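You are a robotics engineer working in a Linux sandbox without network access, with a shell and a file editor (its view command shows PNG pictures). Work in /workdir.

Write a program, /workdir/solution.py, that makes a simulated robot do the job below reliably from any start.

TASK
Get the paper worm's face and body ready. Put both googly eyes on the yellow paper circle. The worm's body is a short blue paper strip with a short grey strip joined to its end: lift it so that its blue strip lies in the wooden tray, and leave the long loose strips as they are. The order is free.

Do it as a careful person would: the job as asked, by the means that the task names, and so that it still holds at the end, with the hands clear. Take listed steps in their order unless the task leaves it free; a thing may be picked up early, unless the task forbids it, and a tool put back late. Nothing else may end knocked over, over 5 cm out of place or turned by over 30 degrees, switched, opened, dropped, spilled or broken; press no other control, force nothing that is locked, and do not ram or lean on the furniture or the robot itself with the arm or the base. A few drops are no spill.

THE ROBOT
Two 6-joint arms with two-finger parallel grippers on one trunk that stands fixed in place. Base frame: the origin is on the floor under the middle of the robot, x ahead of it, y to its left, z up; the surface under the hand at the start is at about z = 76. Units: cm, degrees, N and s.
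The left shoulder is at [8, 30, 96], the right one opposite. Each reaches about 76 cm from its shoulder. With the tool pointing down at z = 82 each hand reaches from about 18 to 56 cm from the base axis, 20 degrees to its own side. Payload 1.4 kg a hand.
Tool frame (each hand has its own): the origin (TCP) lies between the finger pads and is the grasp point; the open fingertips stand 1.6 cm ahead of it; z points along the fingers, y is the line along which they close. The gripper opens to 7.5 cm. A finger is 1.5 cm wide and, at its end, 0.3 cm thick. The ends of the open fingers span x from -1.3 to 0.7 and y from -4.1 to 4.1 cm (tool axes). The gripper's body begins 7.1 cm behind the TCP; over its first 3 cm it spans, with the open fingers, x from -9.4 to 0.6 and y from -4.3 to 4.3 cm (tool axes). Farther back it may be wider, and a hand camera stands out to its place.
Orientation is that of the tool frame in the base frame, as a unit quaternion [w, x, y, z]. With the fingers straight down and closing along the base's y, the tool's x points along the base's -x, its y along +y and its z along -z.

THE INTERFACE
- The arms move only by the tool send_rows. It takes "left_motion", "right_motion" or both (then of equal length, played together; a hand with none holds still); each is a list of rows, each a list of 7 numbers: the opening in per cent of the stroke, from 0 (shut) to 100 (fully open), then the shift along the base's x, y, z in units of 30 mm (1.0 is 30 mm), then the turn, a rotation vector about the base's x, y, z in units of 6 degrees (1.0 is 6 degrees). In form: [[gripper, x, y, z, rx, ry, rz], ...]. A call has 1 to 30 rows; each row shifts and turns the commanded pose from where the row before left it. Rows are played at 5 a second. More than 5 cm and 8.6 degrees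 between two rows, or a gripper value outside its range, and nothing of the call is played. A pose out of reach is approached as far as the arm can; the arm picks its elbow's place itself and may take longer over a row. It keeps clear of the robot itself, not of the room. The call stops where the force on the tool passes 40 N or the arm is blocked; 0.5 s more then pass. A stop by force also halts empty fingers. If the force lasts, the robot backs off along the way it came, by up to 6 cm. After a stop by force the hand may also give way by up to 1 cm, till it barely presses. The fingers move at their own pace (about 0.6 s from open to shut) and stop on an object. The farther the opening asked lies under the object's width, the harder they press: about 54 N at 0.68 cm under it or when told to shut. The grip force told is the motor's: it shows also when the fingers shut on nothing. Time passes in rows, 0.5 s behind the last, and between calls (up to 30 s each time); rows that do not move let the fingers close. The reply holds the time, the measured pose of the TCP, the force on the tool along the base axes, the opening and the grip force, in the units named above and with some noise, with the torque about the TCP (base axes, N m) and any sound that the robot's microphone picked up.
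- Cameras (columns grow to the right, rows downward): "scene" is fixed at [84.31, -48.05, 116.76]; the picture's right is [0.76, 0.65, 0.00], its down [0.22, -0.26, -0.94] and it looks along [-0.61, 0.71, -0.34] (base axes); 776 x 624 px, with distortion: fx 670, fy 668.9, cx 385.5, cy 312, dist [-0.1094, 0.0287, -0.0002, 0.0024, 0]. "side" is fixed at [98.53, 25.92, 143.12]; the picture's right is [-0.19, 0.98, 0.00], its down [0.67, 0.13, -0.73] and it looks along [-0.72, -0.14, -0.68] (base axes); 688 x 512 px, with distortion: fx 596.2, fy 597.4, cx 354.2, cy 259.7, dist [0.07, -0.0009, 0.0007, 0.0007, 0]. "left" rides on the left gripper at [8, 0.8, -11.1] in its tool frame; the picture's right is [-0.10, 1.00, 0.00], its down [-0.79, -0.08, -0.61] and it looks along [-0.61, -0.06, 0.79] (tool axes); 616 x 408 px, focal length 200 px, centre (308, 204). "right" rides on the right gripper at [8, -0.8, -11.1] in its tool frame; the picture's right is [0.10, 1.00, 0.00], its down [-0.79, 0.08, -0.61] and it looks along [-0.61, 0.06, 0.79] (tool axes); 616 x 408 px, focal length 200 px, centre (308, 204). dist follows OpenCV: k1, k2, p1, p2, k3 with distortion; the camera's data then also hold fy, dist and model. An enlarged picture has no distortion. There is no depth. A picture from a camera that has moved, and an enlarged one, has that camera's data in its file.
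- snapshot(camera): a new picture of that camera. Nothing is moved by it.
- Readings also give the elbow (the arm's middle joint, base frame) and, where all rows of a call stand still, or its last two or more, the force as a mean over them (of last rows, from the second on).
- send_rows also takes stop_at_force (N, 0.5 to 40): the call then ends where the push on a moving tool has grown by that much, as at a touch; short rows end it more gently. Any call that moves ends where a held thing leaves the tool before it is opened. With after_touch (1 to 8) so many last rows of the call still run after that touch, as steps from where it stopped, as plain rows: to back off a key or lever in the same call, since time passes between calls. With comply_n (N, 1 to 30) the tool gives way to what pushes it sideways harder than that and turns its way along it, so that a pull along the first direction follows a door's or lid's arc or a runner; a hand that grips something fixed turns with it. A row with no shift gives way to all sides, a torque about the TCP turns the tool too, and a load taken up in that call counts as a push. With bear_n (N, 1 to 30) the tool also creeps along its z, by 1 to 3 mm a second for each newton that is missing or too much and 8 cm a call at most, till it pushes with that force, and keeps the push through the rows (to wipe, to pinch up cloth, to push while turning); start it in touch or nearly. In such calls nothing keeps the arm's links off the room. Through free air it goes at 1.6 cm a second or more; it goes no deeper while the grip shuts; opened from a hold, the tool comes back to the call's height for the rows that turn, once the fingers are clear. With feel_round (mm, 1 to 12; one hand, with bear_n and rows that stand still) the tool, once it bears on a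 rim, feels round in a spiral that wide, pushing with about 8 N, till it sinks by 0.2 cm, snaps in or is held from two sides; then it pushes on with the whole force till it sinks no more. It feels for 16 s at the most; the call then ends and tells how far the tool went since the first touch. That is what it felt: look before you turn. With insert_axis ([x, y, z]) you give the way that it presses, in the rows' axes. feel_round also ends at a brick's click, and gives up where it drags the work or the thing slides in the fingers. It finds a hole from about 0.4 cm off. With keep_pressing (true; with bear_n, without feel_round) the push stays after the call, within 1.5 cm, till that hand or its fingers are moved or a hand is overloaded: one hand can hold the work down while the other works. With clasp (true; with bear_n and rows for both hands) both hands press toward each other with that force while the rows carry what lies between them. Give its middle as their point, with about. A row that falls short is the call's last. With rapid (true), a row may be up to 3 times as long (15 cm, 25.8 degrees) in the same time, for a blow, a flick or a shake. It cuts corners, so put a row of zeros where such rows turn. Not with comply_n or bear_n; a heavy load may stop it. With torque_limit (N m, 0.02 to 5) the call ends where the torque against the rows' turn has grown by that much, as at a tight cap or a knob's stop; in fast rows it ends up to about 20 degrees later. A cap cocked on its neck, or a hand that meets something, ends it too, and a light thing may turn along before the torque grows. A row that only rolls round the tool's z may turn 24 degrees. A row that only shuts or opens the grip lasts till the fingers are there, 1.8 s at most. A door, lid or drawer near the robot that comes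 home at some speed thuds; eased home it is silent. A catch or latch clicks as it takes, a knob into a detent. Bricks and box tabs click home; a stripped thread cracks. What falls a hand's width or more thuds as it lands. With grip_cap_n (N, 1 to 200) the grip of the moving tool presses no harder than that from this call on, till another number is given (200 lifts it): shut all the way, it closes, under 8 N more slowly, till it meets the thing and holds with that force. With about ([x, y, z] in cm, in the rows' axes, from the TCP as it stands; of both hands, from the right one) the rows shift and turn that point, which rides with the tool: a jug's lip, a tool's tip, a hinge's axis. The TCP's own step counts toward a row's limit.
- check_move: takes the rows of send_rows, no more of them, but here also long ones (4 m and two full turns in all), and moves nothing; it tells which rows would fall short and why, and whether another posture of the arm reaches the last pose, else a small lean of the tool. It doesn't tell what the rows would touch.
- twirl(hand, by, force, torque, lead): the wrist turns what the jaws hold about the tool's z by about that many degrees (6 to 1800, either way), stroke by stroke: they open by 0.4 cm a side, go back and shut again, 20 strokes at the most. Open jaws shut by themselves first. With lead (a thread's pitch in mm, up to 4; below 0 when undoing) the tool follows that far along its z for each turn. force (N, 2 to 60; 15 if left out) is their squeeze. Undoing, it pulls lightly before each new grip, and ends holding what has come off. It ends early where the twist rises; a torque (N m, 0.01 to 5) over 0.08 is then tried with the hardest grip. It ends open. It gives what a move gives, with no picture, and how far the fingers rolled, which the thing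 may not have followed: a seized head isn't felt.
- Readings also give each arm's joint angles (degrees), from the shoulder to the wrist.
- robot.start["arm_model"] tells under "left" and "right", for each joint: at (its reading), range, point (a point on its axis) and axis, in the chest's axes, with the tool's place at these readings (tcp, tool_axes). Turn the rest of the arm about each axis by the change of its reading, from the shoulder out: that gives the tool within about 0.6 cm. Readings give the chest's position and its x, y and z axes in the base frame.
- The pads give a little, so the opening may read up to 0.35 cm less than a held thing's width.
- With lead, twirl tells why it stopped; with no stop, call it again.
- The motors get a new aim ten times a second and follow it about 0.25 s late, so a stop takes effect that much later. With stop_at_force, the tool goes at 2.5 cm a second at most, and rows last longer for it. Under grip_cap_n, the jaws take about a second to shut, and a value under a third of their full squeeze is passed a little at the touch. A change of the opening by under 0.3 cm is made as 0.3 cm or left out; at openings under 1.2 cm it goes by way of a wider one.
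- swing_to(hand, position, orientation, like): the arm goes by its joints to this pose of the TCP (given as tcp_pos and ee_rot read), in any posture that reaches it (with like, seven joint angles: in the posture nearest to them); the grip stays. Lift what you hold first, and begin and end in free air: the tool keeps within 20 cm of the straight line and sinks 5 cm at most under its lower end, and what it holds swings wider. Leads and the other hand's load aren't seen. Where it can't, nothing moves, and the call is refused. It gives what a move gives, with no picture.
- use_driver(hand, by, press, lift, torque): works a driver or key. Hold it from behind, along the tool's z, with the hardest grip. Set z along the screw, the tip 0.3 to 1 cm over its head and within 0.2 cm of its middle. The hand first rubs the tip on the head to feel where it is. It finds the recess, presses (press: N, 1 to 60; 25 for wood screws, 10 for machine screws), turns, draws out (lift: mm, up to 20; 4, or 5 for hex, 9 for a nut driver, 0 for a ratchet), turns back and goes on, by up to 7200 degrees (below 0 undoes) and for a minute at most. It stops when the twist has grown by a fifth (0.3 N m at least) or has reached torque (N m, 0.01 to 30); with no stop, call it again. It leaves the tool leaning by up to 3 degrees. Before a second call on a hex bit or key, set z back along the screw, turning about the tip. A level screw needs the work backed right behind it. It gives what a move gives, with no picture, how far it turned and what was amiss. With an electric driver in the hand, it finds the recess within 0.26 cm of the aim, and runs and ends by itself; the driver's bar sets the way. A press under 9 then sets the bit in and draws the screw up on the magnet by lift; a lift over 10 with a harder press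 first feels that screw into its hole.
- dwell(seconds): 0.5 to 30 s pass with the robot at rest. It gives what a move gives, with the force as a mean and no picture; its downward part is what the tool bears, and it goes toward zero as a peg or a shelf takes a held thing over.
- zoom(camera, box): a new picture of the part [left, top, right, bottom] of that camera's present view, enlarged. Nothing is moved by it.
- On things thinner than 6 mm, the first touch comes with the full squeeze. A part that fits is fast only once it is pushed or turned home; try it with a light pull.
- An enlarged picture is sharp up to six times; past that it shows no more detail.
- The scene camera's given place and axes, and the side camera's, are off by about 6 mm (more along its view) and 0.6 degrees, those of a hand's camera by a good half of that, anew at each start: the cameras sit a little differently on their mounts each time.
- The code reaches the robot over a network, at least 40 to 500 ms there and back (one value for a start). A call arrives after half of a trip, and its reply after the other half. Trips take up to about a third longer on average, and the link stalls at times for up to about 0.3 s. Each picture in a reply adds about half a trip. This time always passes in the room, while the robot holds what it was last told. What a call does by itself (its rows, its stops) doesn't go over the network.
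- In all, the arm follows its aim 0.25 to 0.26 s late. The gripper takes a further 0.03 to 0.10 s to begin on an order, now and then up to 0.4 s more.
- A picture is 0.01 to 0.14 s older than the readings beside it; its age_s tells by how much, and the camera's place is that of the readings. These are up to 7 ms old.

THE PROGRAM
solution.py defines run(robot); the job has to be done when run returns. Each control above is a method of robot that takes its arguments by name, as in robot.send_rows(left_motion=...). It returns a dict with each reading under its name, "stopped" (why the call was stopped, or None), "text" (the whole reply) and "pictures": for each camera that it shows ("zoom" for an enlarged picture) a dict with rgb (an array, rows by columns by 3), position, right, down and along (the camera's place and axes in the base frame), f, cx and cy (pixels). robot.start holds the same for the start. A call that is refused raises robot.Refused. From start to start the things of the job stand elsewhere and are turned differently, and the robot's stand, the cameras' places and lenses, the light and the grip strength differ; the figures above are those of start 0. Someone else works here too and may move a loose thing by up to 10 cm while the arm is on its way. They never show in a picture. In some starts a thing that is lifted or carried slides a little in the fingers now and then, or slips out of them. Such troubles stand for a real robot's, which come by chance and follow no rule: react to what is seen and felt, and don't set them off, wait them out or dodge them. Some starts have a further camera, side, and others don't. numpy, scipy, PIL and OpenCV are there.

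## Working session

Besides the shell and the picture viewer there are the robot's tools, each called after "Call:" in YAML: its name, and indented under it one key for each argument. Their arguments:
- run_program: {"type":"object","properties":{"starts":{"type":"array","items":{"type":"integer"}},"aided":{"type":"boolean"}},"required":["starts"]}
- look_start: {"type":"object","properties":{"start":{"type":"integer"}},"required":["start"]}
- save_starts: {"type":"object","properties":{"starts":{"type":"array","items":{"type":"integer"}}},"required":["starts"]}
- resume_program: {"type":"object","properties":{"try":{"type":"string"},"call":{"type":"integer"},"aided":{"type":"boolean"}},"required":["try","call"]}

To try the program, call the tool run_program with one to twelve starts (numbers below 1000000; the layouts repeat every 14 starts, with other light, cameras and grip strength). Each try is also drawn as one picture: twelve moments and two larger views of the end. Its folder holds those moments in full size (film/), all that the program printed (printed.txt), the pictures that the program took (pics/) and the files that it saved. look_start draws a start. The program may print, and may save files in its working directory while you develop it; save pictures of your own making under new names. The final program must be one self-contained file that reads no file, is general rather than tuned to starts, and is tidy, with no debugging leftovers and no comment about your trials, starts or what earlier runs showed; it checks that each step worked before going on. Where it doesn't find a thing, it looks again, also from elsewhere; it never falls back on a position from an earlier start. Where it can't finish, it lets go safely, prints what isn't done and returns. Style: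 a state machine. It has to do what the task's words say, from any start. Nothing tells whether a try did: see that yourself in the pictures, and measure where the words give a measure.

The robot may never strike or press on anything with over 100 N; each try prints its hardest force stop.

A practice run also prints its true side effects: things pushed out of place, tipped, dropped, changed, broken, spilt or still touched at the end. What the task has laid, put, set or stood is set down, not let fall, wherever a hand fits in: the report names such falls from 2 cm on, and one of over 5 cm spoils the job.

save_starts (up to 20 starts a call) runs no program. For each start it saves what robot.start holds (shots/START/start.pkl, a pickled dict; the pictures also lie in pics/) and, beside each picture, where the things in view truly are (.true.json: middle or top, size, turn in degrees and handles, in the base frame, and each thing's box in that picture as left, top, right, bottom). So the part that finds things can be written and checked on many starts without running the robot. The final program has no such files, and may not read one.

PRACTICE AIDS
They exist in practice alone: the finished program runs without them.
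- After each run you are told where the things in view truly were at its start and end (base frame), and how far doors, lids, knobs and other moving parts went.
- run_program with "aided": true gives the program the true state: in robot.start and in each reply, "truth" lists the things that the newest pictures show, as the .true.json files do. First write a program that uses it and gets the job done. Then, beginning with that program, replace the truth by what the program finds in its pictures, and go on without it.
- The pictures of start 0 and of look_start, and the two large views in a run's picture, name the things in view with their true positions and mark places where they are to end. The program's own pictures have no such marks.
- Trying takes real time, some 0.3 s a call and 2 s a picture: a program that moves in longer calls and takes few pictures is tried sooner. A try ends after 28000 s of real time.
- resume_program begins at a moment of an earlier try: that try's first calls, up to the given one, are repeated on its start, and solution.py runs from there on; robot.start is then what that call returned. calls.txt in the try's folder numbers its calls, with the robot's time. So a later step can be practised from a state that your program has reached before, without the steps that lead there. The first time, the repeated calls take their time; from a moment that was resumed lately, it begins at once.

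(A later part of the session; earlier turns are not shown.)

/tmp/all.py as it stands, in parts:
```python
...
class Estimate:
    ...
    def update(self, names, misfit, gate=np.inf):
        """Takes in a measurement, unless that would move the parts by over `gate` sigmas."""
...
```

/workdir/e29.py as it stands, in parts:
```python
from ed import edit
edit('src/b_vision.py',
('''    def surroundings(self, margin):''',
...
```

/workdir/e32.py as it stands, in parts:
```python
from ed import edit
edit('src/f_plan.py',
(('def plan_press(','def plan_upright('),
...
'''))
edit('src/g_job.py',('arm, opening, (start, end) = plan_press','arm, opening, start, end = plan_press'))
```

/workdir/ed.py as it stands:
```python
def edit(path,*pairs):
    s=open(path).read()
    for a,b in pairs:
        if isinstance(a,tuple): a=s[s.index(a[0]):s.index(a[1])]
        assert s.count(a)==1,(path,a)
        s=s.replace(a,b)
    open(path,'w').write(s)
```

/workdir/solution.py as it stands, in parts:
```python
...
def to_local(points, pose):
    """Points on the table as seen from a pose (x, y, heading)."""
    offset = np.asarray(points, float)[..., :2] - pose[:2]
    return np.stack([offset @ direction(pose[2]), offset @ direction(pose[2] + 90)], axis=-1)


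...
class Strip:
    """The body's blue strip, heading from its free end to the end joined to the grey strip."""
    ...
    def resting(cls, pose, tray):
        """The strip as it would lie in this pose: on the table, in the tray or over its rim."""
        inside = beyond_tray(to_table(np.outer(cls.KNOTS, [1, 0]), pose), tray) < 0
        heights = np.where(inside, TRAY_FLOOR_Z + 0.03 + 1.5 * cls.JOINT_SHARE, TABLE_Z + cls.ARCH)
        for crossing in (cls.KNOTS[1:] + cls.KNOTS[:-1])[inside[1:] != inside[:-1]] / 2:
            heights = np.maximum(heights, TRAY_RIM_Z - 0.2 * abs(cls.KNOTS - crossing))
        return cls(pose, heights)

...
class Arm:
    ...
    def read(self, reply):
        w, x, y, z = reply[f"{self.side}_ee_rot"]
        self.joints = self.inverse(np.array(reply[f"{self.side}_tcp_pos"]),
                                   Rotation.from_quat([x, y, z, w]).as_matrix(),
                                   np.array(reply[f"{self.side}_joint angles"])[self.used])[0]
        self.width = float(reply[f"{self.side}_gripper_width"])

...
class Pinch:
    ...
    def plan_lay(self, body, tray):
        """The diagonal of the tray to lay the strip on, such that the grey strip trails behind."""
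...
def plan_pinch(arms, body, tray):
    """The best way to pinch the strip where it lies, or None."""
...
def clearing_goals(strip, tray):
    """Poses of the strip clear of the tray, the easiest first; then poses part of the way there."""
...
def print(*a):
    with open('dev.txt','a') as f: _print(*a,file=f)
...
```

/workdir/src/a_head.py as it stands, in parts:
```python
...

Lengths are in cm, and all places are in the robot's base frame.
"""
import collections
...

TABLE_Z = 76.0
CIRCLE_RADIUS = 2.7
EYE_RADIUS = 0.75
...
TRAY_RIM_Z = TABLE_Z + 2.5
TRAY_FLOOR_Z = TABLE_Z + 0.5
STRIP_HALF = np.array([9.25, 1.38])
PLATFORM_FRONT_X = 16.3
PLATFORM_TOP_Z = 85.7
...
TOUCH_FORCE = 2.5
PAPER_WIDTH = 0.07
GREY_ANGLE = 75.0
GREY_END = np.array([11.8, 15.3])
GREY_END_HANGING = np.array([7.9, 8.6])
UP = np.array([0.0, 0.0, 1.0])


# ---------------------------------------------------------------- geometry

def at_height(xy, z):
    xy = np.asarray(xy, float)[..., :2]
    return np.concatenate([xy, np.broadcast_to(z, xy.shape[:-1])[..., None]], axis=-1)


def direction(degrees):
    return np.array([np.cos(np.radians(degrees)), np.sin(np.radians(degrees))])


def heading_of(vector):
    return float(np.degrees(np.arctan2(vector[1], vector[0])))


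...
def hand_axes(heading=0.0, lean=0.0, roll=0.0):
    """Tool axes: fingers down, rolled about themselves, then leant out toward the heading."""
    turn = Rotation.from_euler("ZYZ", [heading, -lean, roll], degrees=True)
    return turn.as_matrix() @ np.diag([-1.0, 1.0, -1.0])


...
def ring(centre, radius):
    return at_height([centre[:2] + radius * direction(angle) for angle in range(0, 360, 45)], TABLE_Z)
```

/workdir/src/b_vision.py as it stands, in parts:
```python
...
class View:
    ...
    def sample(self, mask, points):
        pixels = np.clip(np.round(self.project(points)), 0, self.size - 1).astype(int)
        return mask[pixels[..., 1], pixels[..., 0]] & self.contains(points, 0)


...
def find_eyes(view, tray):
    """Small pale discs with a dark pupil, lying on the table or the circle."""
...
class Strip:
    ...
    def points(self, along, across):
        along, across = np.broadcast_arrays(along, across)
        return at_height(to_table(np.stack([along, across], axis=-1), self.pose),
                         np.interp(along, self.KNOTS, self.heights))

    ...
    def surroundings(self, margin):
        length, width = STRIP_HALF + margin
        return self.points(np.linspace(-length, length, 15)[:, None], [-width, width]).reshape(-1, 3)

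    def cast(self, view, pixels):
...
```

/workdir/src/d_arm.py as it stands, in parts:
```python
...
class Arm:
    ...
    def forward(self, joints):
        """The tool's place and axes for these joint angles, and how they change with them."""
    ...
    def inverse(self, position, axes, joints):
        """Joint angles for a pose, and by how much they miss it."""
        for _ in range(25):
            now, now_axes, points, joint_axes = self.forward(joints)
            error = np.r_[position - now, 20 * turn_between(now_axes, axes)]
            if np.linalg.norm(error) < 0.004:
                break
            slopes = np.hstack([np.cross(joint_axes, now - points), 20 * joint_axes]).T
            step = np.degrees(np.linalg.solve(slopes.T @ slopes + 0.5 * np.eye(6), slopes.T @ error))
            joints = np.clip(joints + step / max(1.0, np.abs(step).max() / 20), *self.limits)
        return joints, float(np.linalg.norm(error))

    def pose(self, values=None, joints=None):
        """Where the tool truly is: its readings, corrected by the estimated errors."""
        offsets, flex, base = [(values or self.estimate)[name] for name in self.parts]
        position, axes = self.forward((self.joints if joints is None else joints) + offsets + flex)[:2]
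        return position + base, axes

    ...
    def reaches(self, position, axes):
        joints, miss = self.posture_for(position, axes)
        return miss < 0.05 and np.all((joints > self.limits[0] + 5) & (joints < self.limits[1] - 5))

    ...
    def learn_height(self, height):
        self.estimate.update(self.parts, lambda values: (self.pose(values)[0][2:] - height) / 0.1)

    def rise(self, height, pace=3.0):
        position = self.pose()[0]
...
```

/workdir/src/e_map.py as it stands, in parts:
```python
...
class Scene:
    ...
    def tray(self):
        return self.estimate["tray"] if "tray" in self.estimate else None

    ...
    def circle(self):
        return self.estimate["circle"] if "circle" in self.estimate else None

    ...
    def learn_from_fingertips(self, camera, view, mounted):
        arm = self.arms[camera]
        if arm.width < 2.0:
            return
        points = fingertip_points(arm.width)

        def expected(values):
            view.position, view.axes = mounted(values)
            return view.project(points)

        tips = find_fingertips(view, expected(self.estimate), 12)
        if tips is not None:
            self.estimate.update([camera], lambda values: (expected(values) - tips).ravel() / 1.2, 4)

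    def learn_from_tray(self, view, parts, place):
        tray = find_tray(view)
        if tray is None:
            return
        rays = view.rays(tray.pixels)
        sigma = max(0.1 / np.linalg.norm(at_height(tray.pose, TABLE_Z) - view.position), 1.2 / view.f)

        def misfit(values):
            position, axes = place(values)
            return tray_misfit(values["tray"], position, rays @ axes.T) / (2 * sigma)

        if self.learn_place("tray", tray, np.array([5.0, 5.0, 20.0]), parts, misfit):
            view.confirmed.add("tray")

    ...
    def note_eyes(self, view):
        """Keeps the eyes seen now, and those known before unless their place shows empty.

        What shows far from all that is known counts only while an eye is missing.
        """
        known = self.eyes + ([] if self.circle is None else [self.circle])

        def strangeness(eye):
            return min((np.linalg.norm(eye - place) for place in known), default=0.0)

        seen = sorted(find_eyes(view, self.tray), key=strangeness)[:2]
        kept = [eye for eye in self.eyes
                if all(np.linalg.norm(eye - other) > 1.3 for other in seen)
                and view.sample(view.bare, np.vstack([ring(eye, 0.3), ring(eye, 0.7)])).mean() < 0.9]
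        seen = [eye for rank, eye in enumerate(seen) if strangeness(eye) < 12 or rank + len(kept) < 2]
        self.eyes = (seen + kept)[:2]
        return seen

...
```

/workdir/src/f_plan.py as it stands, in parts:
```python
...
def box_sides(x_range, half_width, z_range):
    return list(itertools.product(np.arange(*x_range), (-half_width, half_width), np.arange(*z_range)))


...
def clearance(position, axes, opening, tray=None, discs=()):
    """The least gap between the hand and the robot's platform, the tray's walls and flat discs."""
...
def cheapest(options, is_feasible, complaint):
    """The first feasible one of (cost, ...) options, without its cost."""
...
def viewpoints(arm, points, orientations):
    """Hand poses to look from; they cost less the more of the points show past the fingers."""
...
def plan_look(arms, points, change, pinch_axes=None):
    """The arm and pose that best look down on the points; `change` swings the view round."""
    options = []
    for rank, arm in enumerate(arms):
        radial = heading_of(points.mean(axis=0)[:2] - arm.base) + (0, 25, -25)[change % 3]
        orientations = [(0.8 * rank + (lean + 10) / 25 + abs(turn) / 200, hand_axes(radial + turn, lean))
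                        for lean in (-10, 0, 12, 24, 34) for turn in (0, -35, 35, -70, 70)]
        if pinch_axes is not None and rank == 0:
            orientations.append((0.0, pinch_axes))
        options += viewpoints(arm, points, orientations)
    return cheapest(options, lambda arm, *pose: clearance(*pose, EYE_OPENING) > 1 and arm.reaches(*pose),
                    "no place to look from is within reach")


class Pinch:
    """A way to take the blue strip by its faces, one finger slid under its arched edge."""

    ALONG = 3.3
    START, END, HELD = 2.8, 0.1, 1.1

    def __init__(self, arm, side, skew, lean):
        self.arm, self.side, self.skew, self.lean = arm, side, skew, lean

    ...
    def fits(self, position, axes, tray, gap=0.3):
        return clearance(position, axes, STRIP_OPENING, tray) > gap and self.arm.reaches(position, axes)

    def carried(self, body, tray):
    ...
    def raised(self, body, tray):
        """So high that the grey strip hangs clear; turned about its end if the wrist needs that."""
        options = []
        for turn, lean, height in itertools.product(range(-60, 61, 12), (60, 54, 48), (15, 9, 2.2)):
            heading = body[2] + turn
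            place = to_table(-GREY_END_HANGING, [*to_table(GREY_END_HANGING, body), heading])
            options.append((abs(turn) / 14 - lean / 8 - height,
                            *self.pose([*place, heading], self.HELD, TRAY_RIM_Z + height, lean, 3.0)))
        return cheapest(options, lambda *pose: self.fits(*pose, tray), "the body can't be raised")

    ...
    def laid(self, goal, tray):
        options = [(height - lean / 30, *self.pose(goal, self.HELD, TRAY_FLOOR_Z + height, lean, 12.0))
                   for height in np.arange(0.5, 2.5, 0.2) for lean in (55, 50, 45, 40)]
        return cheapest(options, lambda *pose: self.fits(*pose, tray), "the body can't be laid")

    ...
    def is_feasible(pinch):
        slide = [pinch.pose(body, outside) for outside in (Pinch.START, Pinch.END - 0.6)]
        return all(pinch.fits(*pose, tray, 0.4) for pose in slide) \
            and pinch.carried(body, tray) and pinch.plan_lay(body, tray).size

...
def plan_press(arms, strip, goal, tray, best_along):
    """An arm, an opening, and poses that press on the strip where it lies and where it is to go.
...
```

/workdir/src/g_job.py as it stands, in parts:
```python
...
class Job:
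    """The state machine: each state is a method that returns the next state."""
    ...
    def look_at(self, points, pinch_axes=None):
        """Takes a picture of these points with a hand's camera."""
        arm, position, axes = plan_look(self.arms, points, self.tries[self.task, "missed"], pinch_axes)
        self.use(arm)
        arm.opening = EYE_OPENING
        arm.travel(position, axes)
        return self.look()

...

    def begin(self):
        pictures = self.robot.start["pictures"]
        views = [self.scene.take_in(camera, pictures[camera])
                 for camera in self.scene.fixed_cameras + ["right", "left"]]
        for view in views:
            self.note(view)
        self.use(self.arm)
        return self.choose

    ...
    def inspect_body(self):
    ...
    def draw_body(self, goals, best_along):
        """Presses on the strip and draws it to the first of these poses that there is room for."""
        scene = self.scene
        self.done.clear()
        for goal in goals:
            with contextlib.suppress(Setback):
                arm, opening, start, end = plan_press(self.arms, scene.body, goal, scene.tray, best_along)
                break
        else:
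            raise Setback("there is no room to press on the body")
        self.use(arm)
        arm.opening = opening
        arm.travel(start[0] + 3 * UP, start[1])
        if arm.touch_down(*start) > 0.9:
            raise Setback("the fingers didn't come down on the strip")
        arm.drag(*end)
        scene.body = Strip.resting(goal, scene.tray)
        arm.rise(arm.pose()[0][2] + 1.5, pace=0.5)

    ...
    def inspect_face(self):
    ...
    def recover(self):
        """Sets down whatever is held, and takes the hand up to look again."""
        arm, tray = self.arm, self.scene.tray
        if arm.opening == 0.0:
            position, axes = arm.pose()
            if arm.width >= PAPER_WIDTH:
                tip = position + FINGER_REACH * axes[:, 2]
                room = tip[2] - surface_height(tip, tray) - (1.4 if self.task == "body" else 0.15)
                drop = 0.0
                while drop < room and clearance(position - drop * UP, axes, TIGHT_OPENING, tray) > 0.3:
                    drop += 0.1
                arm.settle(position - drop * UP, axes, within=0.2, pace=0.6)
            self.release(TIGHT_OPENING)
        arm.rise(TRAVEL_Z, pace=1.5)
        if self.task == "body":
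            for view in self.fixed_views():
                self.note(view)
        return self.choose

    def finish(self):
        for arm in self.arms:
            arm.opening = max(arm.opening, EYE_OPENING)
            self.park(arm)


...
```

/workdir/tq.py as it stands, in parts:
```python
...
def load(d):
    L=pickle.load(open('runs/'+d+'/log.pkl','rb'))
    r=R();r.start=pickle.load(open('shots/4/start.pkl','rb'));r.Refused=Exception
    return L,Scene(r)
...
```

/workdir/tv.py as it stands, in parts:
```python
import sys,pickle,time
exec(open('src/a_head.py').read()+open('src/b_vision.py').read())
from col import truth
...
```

```bash
cd /workdir && cat > e33.py <<'E'
from ed import edit
edit('src/a_head.py',
('''    return at_height([centre[:2] + radius * direction(angle) for angle in range(0, 360, 45)], TABLE_Z)
''','''    points = [centre[:2] + radius * direction(angle) for angle in range(0, 360, 45)]
    return at_height(points, TABLE_Z)
'''),
('''Lengths are in cm, and all places are in the robot's base frame.
''','''The hand cameras find the things, and correct the arms' readings on the tray and the circle.
The body is pinched by the faces of its blue strip and laid along the tray's diagonal; then each
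eye is picked up and set down on the circle. A new picture checks each step.

Lengths are in cm, and all places are in the robot's base frame.
'''),
('''TABLE_Z = 76.0
CIRCLE''','''# Sizes of the things
TABLE_Z = 76.0
CIRCLE'''),
(('PLATFORM_FRONT_X = ','UP = np'),
'''PAPER_WIDTH = 0.07

# The grey strip as seen from the blue strip's middle: its heading, and its free end
GREY_ANGLE = 75.0
GREY_END = np.array([11.8, 15.3])
GREY_END_HANGING = np.array([7.9, 8.6])

# The robot
PLATFORM_FRONT_X = 16.3
PLATFORM_TOP_Z = 85.7
FINGER_REACH = 1.6
TRAVEL_Z = TABLE_Z + 9.0
EYE_OPENING = 3.4
TIGHT_OPENING = 2.4
STRIP_OPENING = 2.2
PUSH_OPENING = 0.6
GRIP_FORCE = 10.0
TOUCH_FORCE = 2.5

'''))
edit('src/b_vision.py',
('''        return self.points(np.linspace(-length, length, 15)[:, None], [-width, width]).reshape(-1, 3)
''','''        along = np.linspace(-length, length, 15)[:, None]
        return self.points(along, [-width, width]).reshape(-1, 3)
'''))
edit('src/d_arm.py',
('''            step = np.degrees(np.linalg.solve(slopes.T @ slopes + 0.5 * np.eye(6), slopes.T @ error))
''','''            damped = slopes.T @ slopes + 0.5 * np.eye(6)
            step = np.degrees(np.linalg.solve(damped, slopes.T @ error))
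'''),
('''        position, axes = self.forward((self.joints if joints is None else joints) + offsets + flex)[:2]
''','''        joints = self.joints if joints is None else joints
        position, axes = self.forward(joints + offsets + flex)[:2]
'''))
edit('src/e_map.py',
('''            self.estimate.update([camera], lambda values: (expected(values) - tips).ravel() / 1.2, 4)
''','''            self.estimate.update(
                [camera], lambda values: (expected(values) - tips).ravel() / 1.2, gate=4.0)
'''),
('''        sigma = max(0.1 / np.linalg.norm(at_height(tray.pose, TABLE_Z) - view.position), 1.2 / view.f)
''','''        distance = np.linalg.norm(at_height(tray.pose, TABLE_Z) - view.position)
        sigma = max(0.1 / distance, 1.2 / view.f)
'''),
(('''        seen = sorted(find_eyes''','''        self.eyes = (seen + kept)'''),
'''        def is_gone(eye):
            place = np.vstack([ring(eye, 0.3), ring(eye, 0.7)])
            return view.sample(view.bare, place).mean() >= 0.9

        seen = sorted(find_eyes(view, self.tray), key=strangeness)[:2]
        kept = [eye for eye in self.eyes
                if all(np.linalg.norm(eye - other) > 1.3 for other in seen) and not is_gone(eye)]
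        seen = [eye for rank, eye in enumerate(seen)
                if strangeness(eye) < 12 or rank + len(kept) < 2]
'''))
edit('src/f_plan.py',
('''    return list(itertools.product(np.arange(*x_range), (-half_width, half_width), np.arange(*z_range)))
''','''    sides = (-half_width, half_width)
    return list(itertools.product(np.arange(*x_range), sides, np.arange(*z_range)))
'''),
(('''    options = []
    for rank, arm in enumerate(arms):
        radial''','''class Pinch:'''),
'''    def is_feasible(arm, position, axes):
        return clearance(position, axes, EYE_OPENING) > 1 and arm.reaches(position, axes)

    options = []
    for rank, arm in enumerate(arms):
        radial = heading_of(points.mean(axis=0)[:2] - arm.base) + (0, 25, -25)[change % 3]
        orientations = [(0.8 * rank + (lean + 10) / 25 + abs(turn) / 200,
                         hand_axes(radial + turn, lean))
                        for lean in (-10, 0, 12, 24, 34) for turn in (0, -35, 35, -70, 70)]
        if pinch_axes is not None and rank == 0:
            orientations.append((0.0, pinch_axes))
        options += viewpoints(arm, points, orientations)
    return cheapest(options, is_feasible, "no place to look from is within reach")


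'''),
('''        return clearance(position, axes, STRIP_OPENING, tray) > gap and self.arm.reaches(position, axes)
''','''        return clearance(position, axes, STRIP_OPENING, tray) > gap \\
            and self.arm.reaches(position, axes)
'''),
('''            options.append((abs(turn) / 14 - lean / 8 - height,
                            *self.pose([*place, heading], self.HELD, TRAY_RIM_Z + height, lean, 3.0)))
''','''            pose = self.pose([*place, heading], self.HELD, TRAY_RIM_Z + height, lean, 3.0)
            options.append((abs(turn) / 14 - lean / 8 - height, *pose))
'''),
('''        options = [(height - lean / 30, *self.pose(goal, self.HELD, TRAY_FLOOR_Z + height, lean, 12.0))
''','''        """As low in the tray as the walls allow, with the free end on the floor."""
        options = [(height - lean / 30,
                    *self.pose(goal, self.HELD, TRAY_FLOOR_Z + height, lean, 12.0))
'''))
edit('src/g_job.py',
('''        arm, position, axes = plan_look(self.arms, points, self.tries[self.task, "missed"], pinch_axes)
''','''        misses = self.tries[self.task, "missed"]
        arm, position, axes = plan_look(self.arms, points, misses, pinch_axes)
'''),
('''                while drop < room and clearance(position - drop * UP, axes, TIGHT_OPENING, tray) > 0.3:
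''','''                while drop < room \\
                        and clearance(position - drop * UP, axes, TIGHT_OPENING, tray) > 0.3:
'''),
('''                arm, opening, start, end = plan_press(self.arms, scene.body, goal, scene.tray, best_along)
''','''                arm, opening, start, end = plan_press(
                    self.arms, scene.body, goal, scene.tray, best_along)
'''))
E
python3 e33.py && awk 'length>100{print FILENAME":"FNR": "length": "$0}' src/*.py; sed -n '/def inspect_body/,/def inspect_face/p' src/g_job.py
```

```text
    def inspect_body(self):
        scene = self.scene
        if scene.tray is None:
            self.search("tray")
        view = self.look_at_tray()
        if "tray" not in view.confirmed:
            self.search("tray")
            return self.choose
        if scene.body is None:
            self.search("body")
        if not scene.note_body(view):
            if scene.body.on_table:
                return self.pinch_body
            if not scene.note_body(self.look_at(scene.body.surroundings(2.5))):
                self.search("body")
                return self.choose
        overhang = beyond_tray(scene.body.edge, scene.tray) + TRAY_WALL
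        well_laid = overhang.max() < 0.2 and scene.body.flat
        if well_laid or (self.tries["slides"] >= 2 and overhang.max() < TRAY_WALL):
            self.done.add("body")
            return self.choose
        if scene.body.lies_over(scene.tray, [3.0, 7.0]).all() and self.tries["slides"] < 4:
            return self.slide_body
        if scene.body.lies_over(scene.tray, np.arange(-2.0, 9.0)).any() \
                or (self.tries["pinches"] and overhang.min() < 1.5):
            return self.clear_body
        return self.pinch_body

    def track_body(self):
        """Looks from close by, and gives how far sideways the strip lies from where it was thought.

        Such a view tells little of where the strip lies lengthways, so that is kept.
        """
        body = self.scene.body
        now = body.followed(self.look())
        if now is None or abs(now.pose[2] - body.pose[2]) > 8:
            raise Setback("the body is not where it was")
        lengthways, sideways = to_local(now.pose, body.pose)
        if abs(lengthways) > 2.5 or abs(sideways) > 2.0:
            raise Setback("the body has moved")
        now.pose[:2] -= lengthways * direction(now.pose[2])
        self.scene.body = now
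        return abs(sideways)

    def pinch_body(self):
        """Slides one finger under the blue strip's arch, pinches it and lifts it."""
        scene = self.scene
        self.done.clear()
        self.tries["pinches"] += 1
        pinch = plan_pinch(self.arms, scene.body.pose, scene.tray)
        if pinch is None:
            return self.clear_body
        self.use(pinch.arm)
        view = self.look_at(scene.body.surroundings(1.0), pinch.pose(scene.body.pose, 0.0)[1])
        body = scene.note_body(view) or scene.body.followed(view)
        if body is None:
            self.search("body")
            return self.choose
        scene.body = body
        pinch = self.pinch = plan_pinch(self.arms, body.pose, scene.tray)
        if pinch is None:
            return self.clear_body
        arm = pinch.arm
        self.use(arm)
        arm.opening = STRIP_OPENING
        position, axes = pinch.pose(body.pose, Pinch.START)
        arm.travel(position + 3 * UP, axes)
        self.track_body()
        for _ in range(3):
            position, axes = pinch.pose(scene.body.pose, Pinch.START)
            if not pinch.fits(position, axes, scene.tray, 0.0):
                return self.clear_body
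            if abs(arm.touch_down(position, axes)) > 0.9:
                raise Setback("the finger didn't come down on the table")
            arm.learn_height(position[2])
            if self.track_body() < 0.9:
                break
            arm.move(arm.pose()[0] + 1.5 * UP, axes, pace=0.6)
        else:
            raise Setback("the finger doesn't come to stand beside the body")
        arm.drag(*pinch.pose(scene.body.pose, Pinch.END))
        arm.set_opening(0.0, grip_cap_n=GRIP_FORCE)
        arm.move(*pinch.carried(scene.body.pose, scene.tray), pace=1.0)
        self.check_body_held()
        return self.lay_body

    def check_body_held(self):
        if self.arm.width < PAPER_WIDTH:
            raise Setback("the fingers hold no paper")

    def lay_body(self):
        """Carries the body over the tray and sets it down from corner to corner."""
        scene, arm, pinch = self.scene, self.arm, self.pinch
        body, stages = scene.body.pose, [pinch.carried]
        if pushes_grey_strip(body, pinch.plan_lay(body, scene.tray)):
            arm.move(*pinch.raised(body, scene.tray), pace=1.5)
            stages.insert(0, pinch.hovering)
        for over in stages:
            for _ in range(3):
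                self.check_body_held()
                tray = scene.tray
                goal = pinch.plan_lay(body, tray)
                arm.move(*over(goal, tray), pace=1.5)
                self.confirm("tray", self.look())
                if np.abs(tray_corners(scene.tray) - tray_corners(tray)).max() < 0.8:
                    break
        goal[:2] = scene.tray[:2]
        self.check_body_held()
        arm.settle(*pinch.laid(goal, scene.tray), within=0.2, pace=0.6)
        scene.body = Strip.resting(goal, scene.tray)
        self.tries["slides"] = 0
        self.release(STRIP_OPENING)
        return self.choose

    def draw_body(self, goals, best_along):
        """Presses on the strip and draws it to the first of these poses that there is room for."""
        scene = self.scene
        self.done.clear()
        for goal in goals:
            with contextlib.suppress(Setback):
                arm, opening, start, end = plan_press(
                    self.arms, scene.body, goal, scene.tray, best_along)
                break
        else:
            raise Setback("there is no room to press on the body")
        self.use(arm)
        arm.opening = opening
        arm.travel(start[0] + 3 * UP, start[1])
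        if arm.touch_down(*start) > 0.9:
            raise Setback("the fingers didn't come down on the strip")
        arm.drag(*end)
        scene.body = Strip.resting(goal, scene.tray)
        arm.rise(arm.pose()[0][2] + 1.5, pace=0.5)

    def slide_body(self):
        """Draws a strip that leans on a wall or the rim to the tray's middle."""
        body, tray = self.scene.body.pose, self.scene.tray
        self.tries["slides"] += 1
        slant = wrap(body[2] - tray[2], 180)
        turn = np.copysign(np.clip(abs(slant), 18, 27), slant) - slant
        change = np.array([*(tray[:2] - body[:2]), turn])
        self.draw_body([body + share * change for share in (1.0, 0.6)], -1.5)
        self.look_at_tray()
        if np.linalg.norm(self.scene.tray[:2] - tray[:2]) > 2.0:
            self.tries["slides"] += 2
        return self.choose

    def clear_body(self):
        """Draws a strip off the rim or away from the tray, so that it can be pinched."""
        self.tries["pinches"] = 0
        self.draw_body(clearing_goals(self.scene.body, self.scene.tray), 6.0)
        return self.choose

    def inspect_face(self):
```

```bash
cd /workdir && cat > e34.py <<'E'
from ed import edit
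edit('src/g_job.py',
('''        self.tries["pinches"] = 0
        self.draw_body(clearing_goals(self.scene.body, self.scene.tray), 6.0)
''','''        tray = self.scene.tray
        self.tries["pinches"] = 0
        goals = (goal for goal in clearing_goals(self.scene.body, tray)
                 if not Strip.resting(goal, tray).on_table or plan_pinch(self.arms, goal, tray))
        self.draw_body(goals, best_along=6.0)
'''),
('''for share in (1.0, 0.6)], -1.5)''','''for share in (1.0, 0.6)], best_along=-1.5)'''),
('''    def inspect_body(self):
''','''    def inspect_body(self):
        """Looks where the body lies, and picks what is to be done with it."""
'''),
('''    def inspect_face(self):
''','''    def inspect_face(self):
        """Looks where the eyes lie, and picks the next one to be put on the circle."""
'''),
('''    def begin(self):
''','''    def begin(self):
        """Takes in the first pictures, and gets the spare arm out of the way."""
'''),
('''    def finish(self):
''','''    def finish(self):
        """Takes both hands clear of the table."""
'''))
E
python3 e34.py && awk 'length>100{print FILENAME":"FNR": "length": "$0}' src/*.py; cat > tr.py <<'E'
import sys,pickle,time,glob
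exec(''.join(open(f).read() for f in sorted(glob.glob('src/[a-g]_*.py'))))
np.set_printoptions(precision=1,suppress=True,linewidth=200)
class R: pass
for s in (1,4,6,7,11,18):
    r=R();r.start=pickle.load(open(f'shots/{s}/start.pkl','rb'));J=Job(r);S=J.scene;J.use=lambda a:0;J.begin()
    t0=time.time();tray=S.tray;o=None
    for goal in clearing_goals(S.body,tray):
        if not Strip.resting(goal, tray).on_table or plan_pinch(J.arms, goal, tray):
            try: a,op,st,en=plan_press(J.arms,S.body,goal,tray,6.0);o=(goal-S.body.pose,a.side,op,to_local(st[0],S.body.pose));break
            except Setback: pass
    pinch=plan_pinch(J.arms,S.body.pose,tray);g=pinch.plan_lay(S.body.pose,tray)
    st=Strip.resting(g+[1,1,5],tray);a,op,s0,e0=plan_press(J.arms,st,g,tray,-1.5)
    print(s,S.body.pose,o,'| slide',a.side,op,to_local(s0[0],st.pose),'%.1fs'%(time.time()-t0))
E
python3 tr.py; cat src/*.py > solution.py; python3 -c "import solution"; wc solution.py; grep -n "open(\|truth\|pickle\|print(" solution.py
```

```text
1 [57.5 11.7  8.6] (array([ 2.9, -0.6,  0. ]), 'left', 1.3, array([1. , 0.3])) | slide left 4.5 [-1.5  0.1] 3.0s
4 [68.4 16.5  7.3] (array([ 3. , -0.2,  0. ]), 'left', 1.3, array([-8. ,  0.3])) | slide left 4.5 [-1.5  0.1] 4.6s
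6 [68.4 11.8  9.2] (array([2.3, 1.9, 0. ]), 'left', 1.3, array([-8. ,  0.3])) | slide left 4.5 [-1.5  0.1] 19.5s
7 [67.8  5.4  8. ] (array([0.6, 0.6, 0. ]), 'left', 1.3, array([-8. ,  0.3])) | slide left 4.5 [-1.5  0.1] 69.3s
11 [69.4 16.7 10.7] (array([1.8, 2.4, 0. ]), 'left', 1.3, array([-8. ,  0.3])) | slide left 4.5 [-3.  -0.1] 10.3s
18 [68.  16.2  9.2] (array([ 1.7, -3.6,  0. ]), 'left', 1.3, array([-8. ,  0.3])) | slide left 4.5 [-1.5  0.1] 9.9s
 1620  8202 73232 solution.py
1223:                print(f"Setback in {state.__name__}: {setback}")
1228:                print(f"Not done: {words}.")
```

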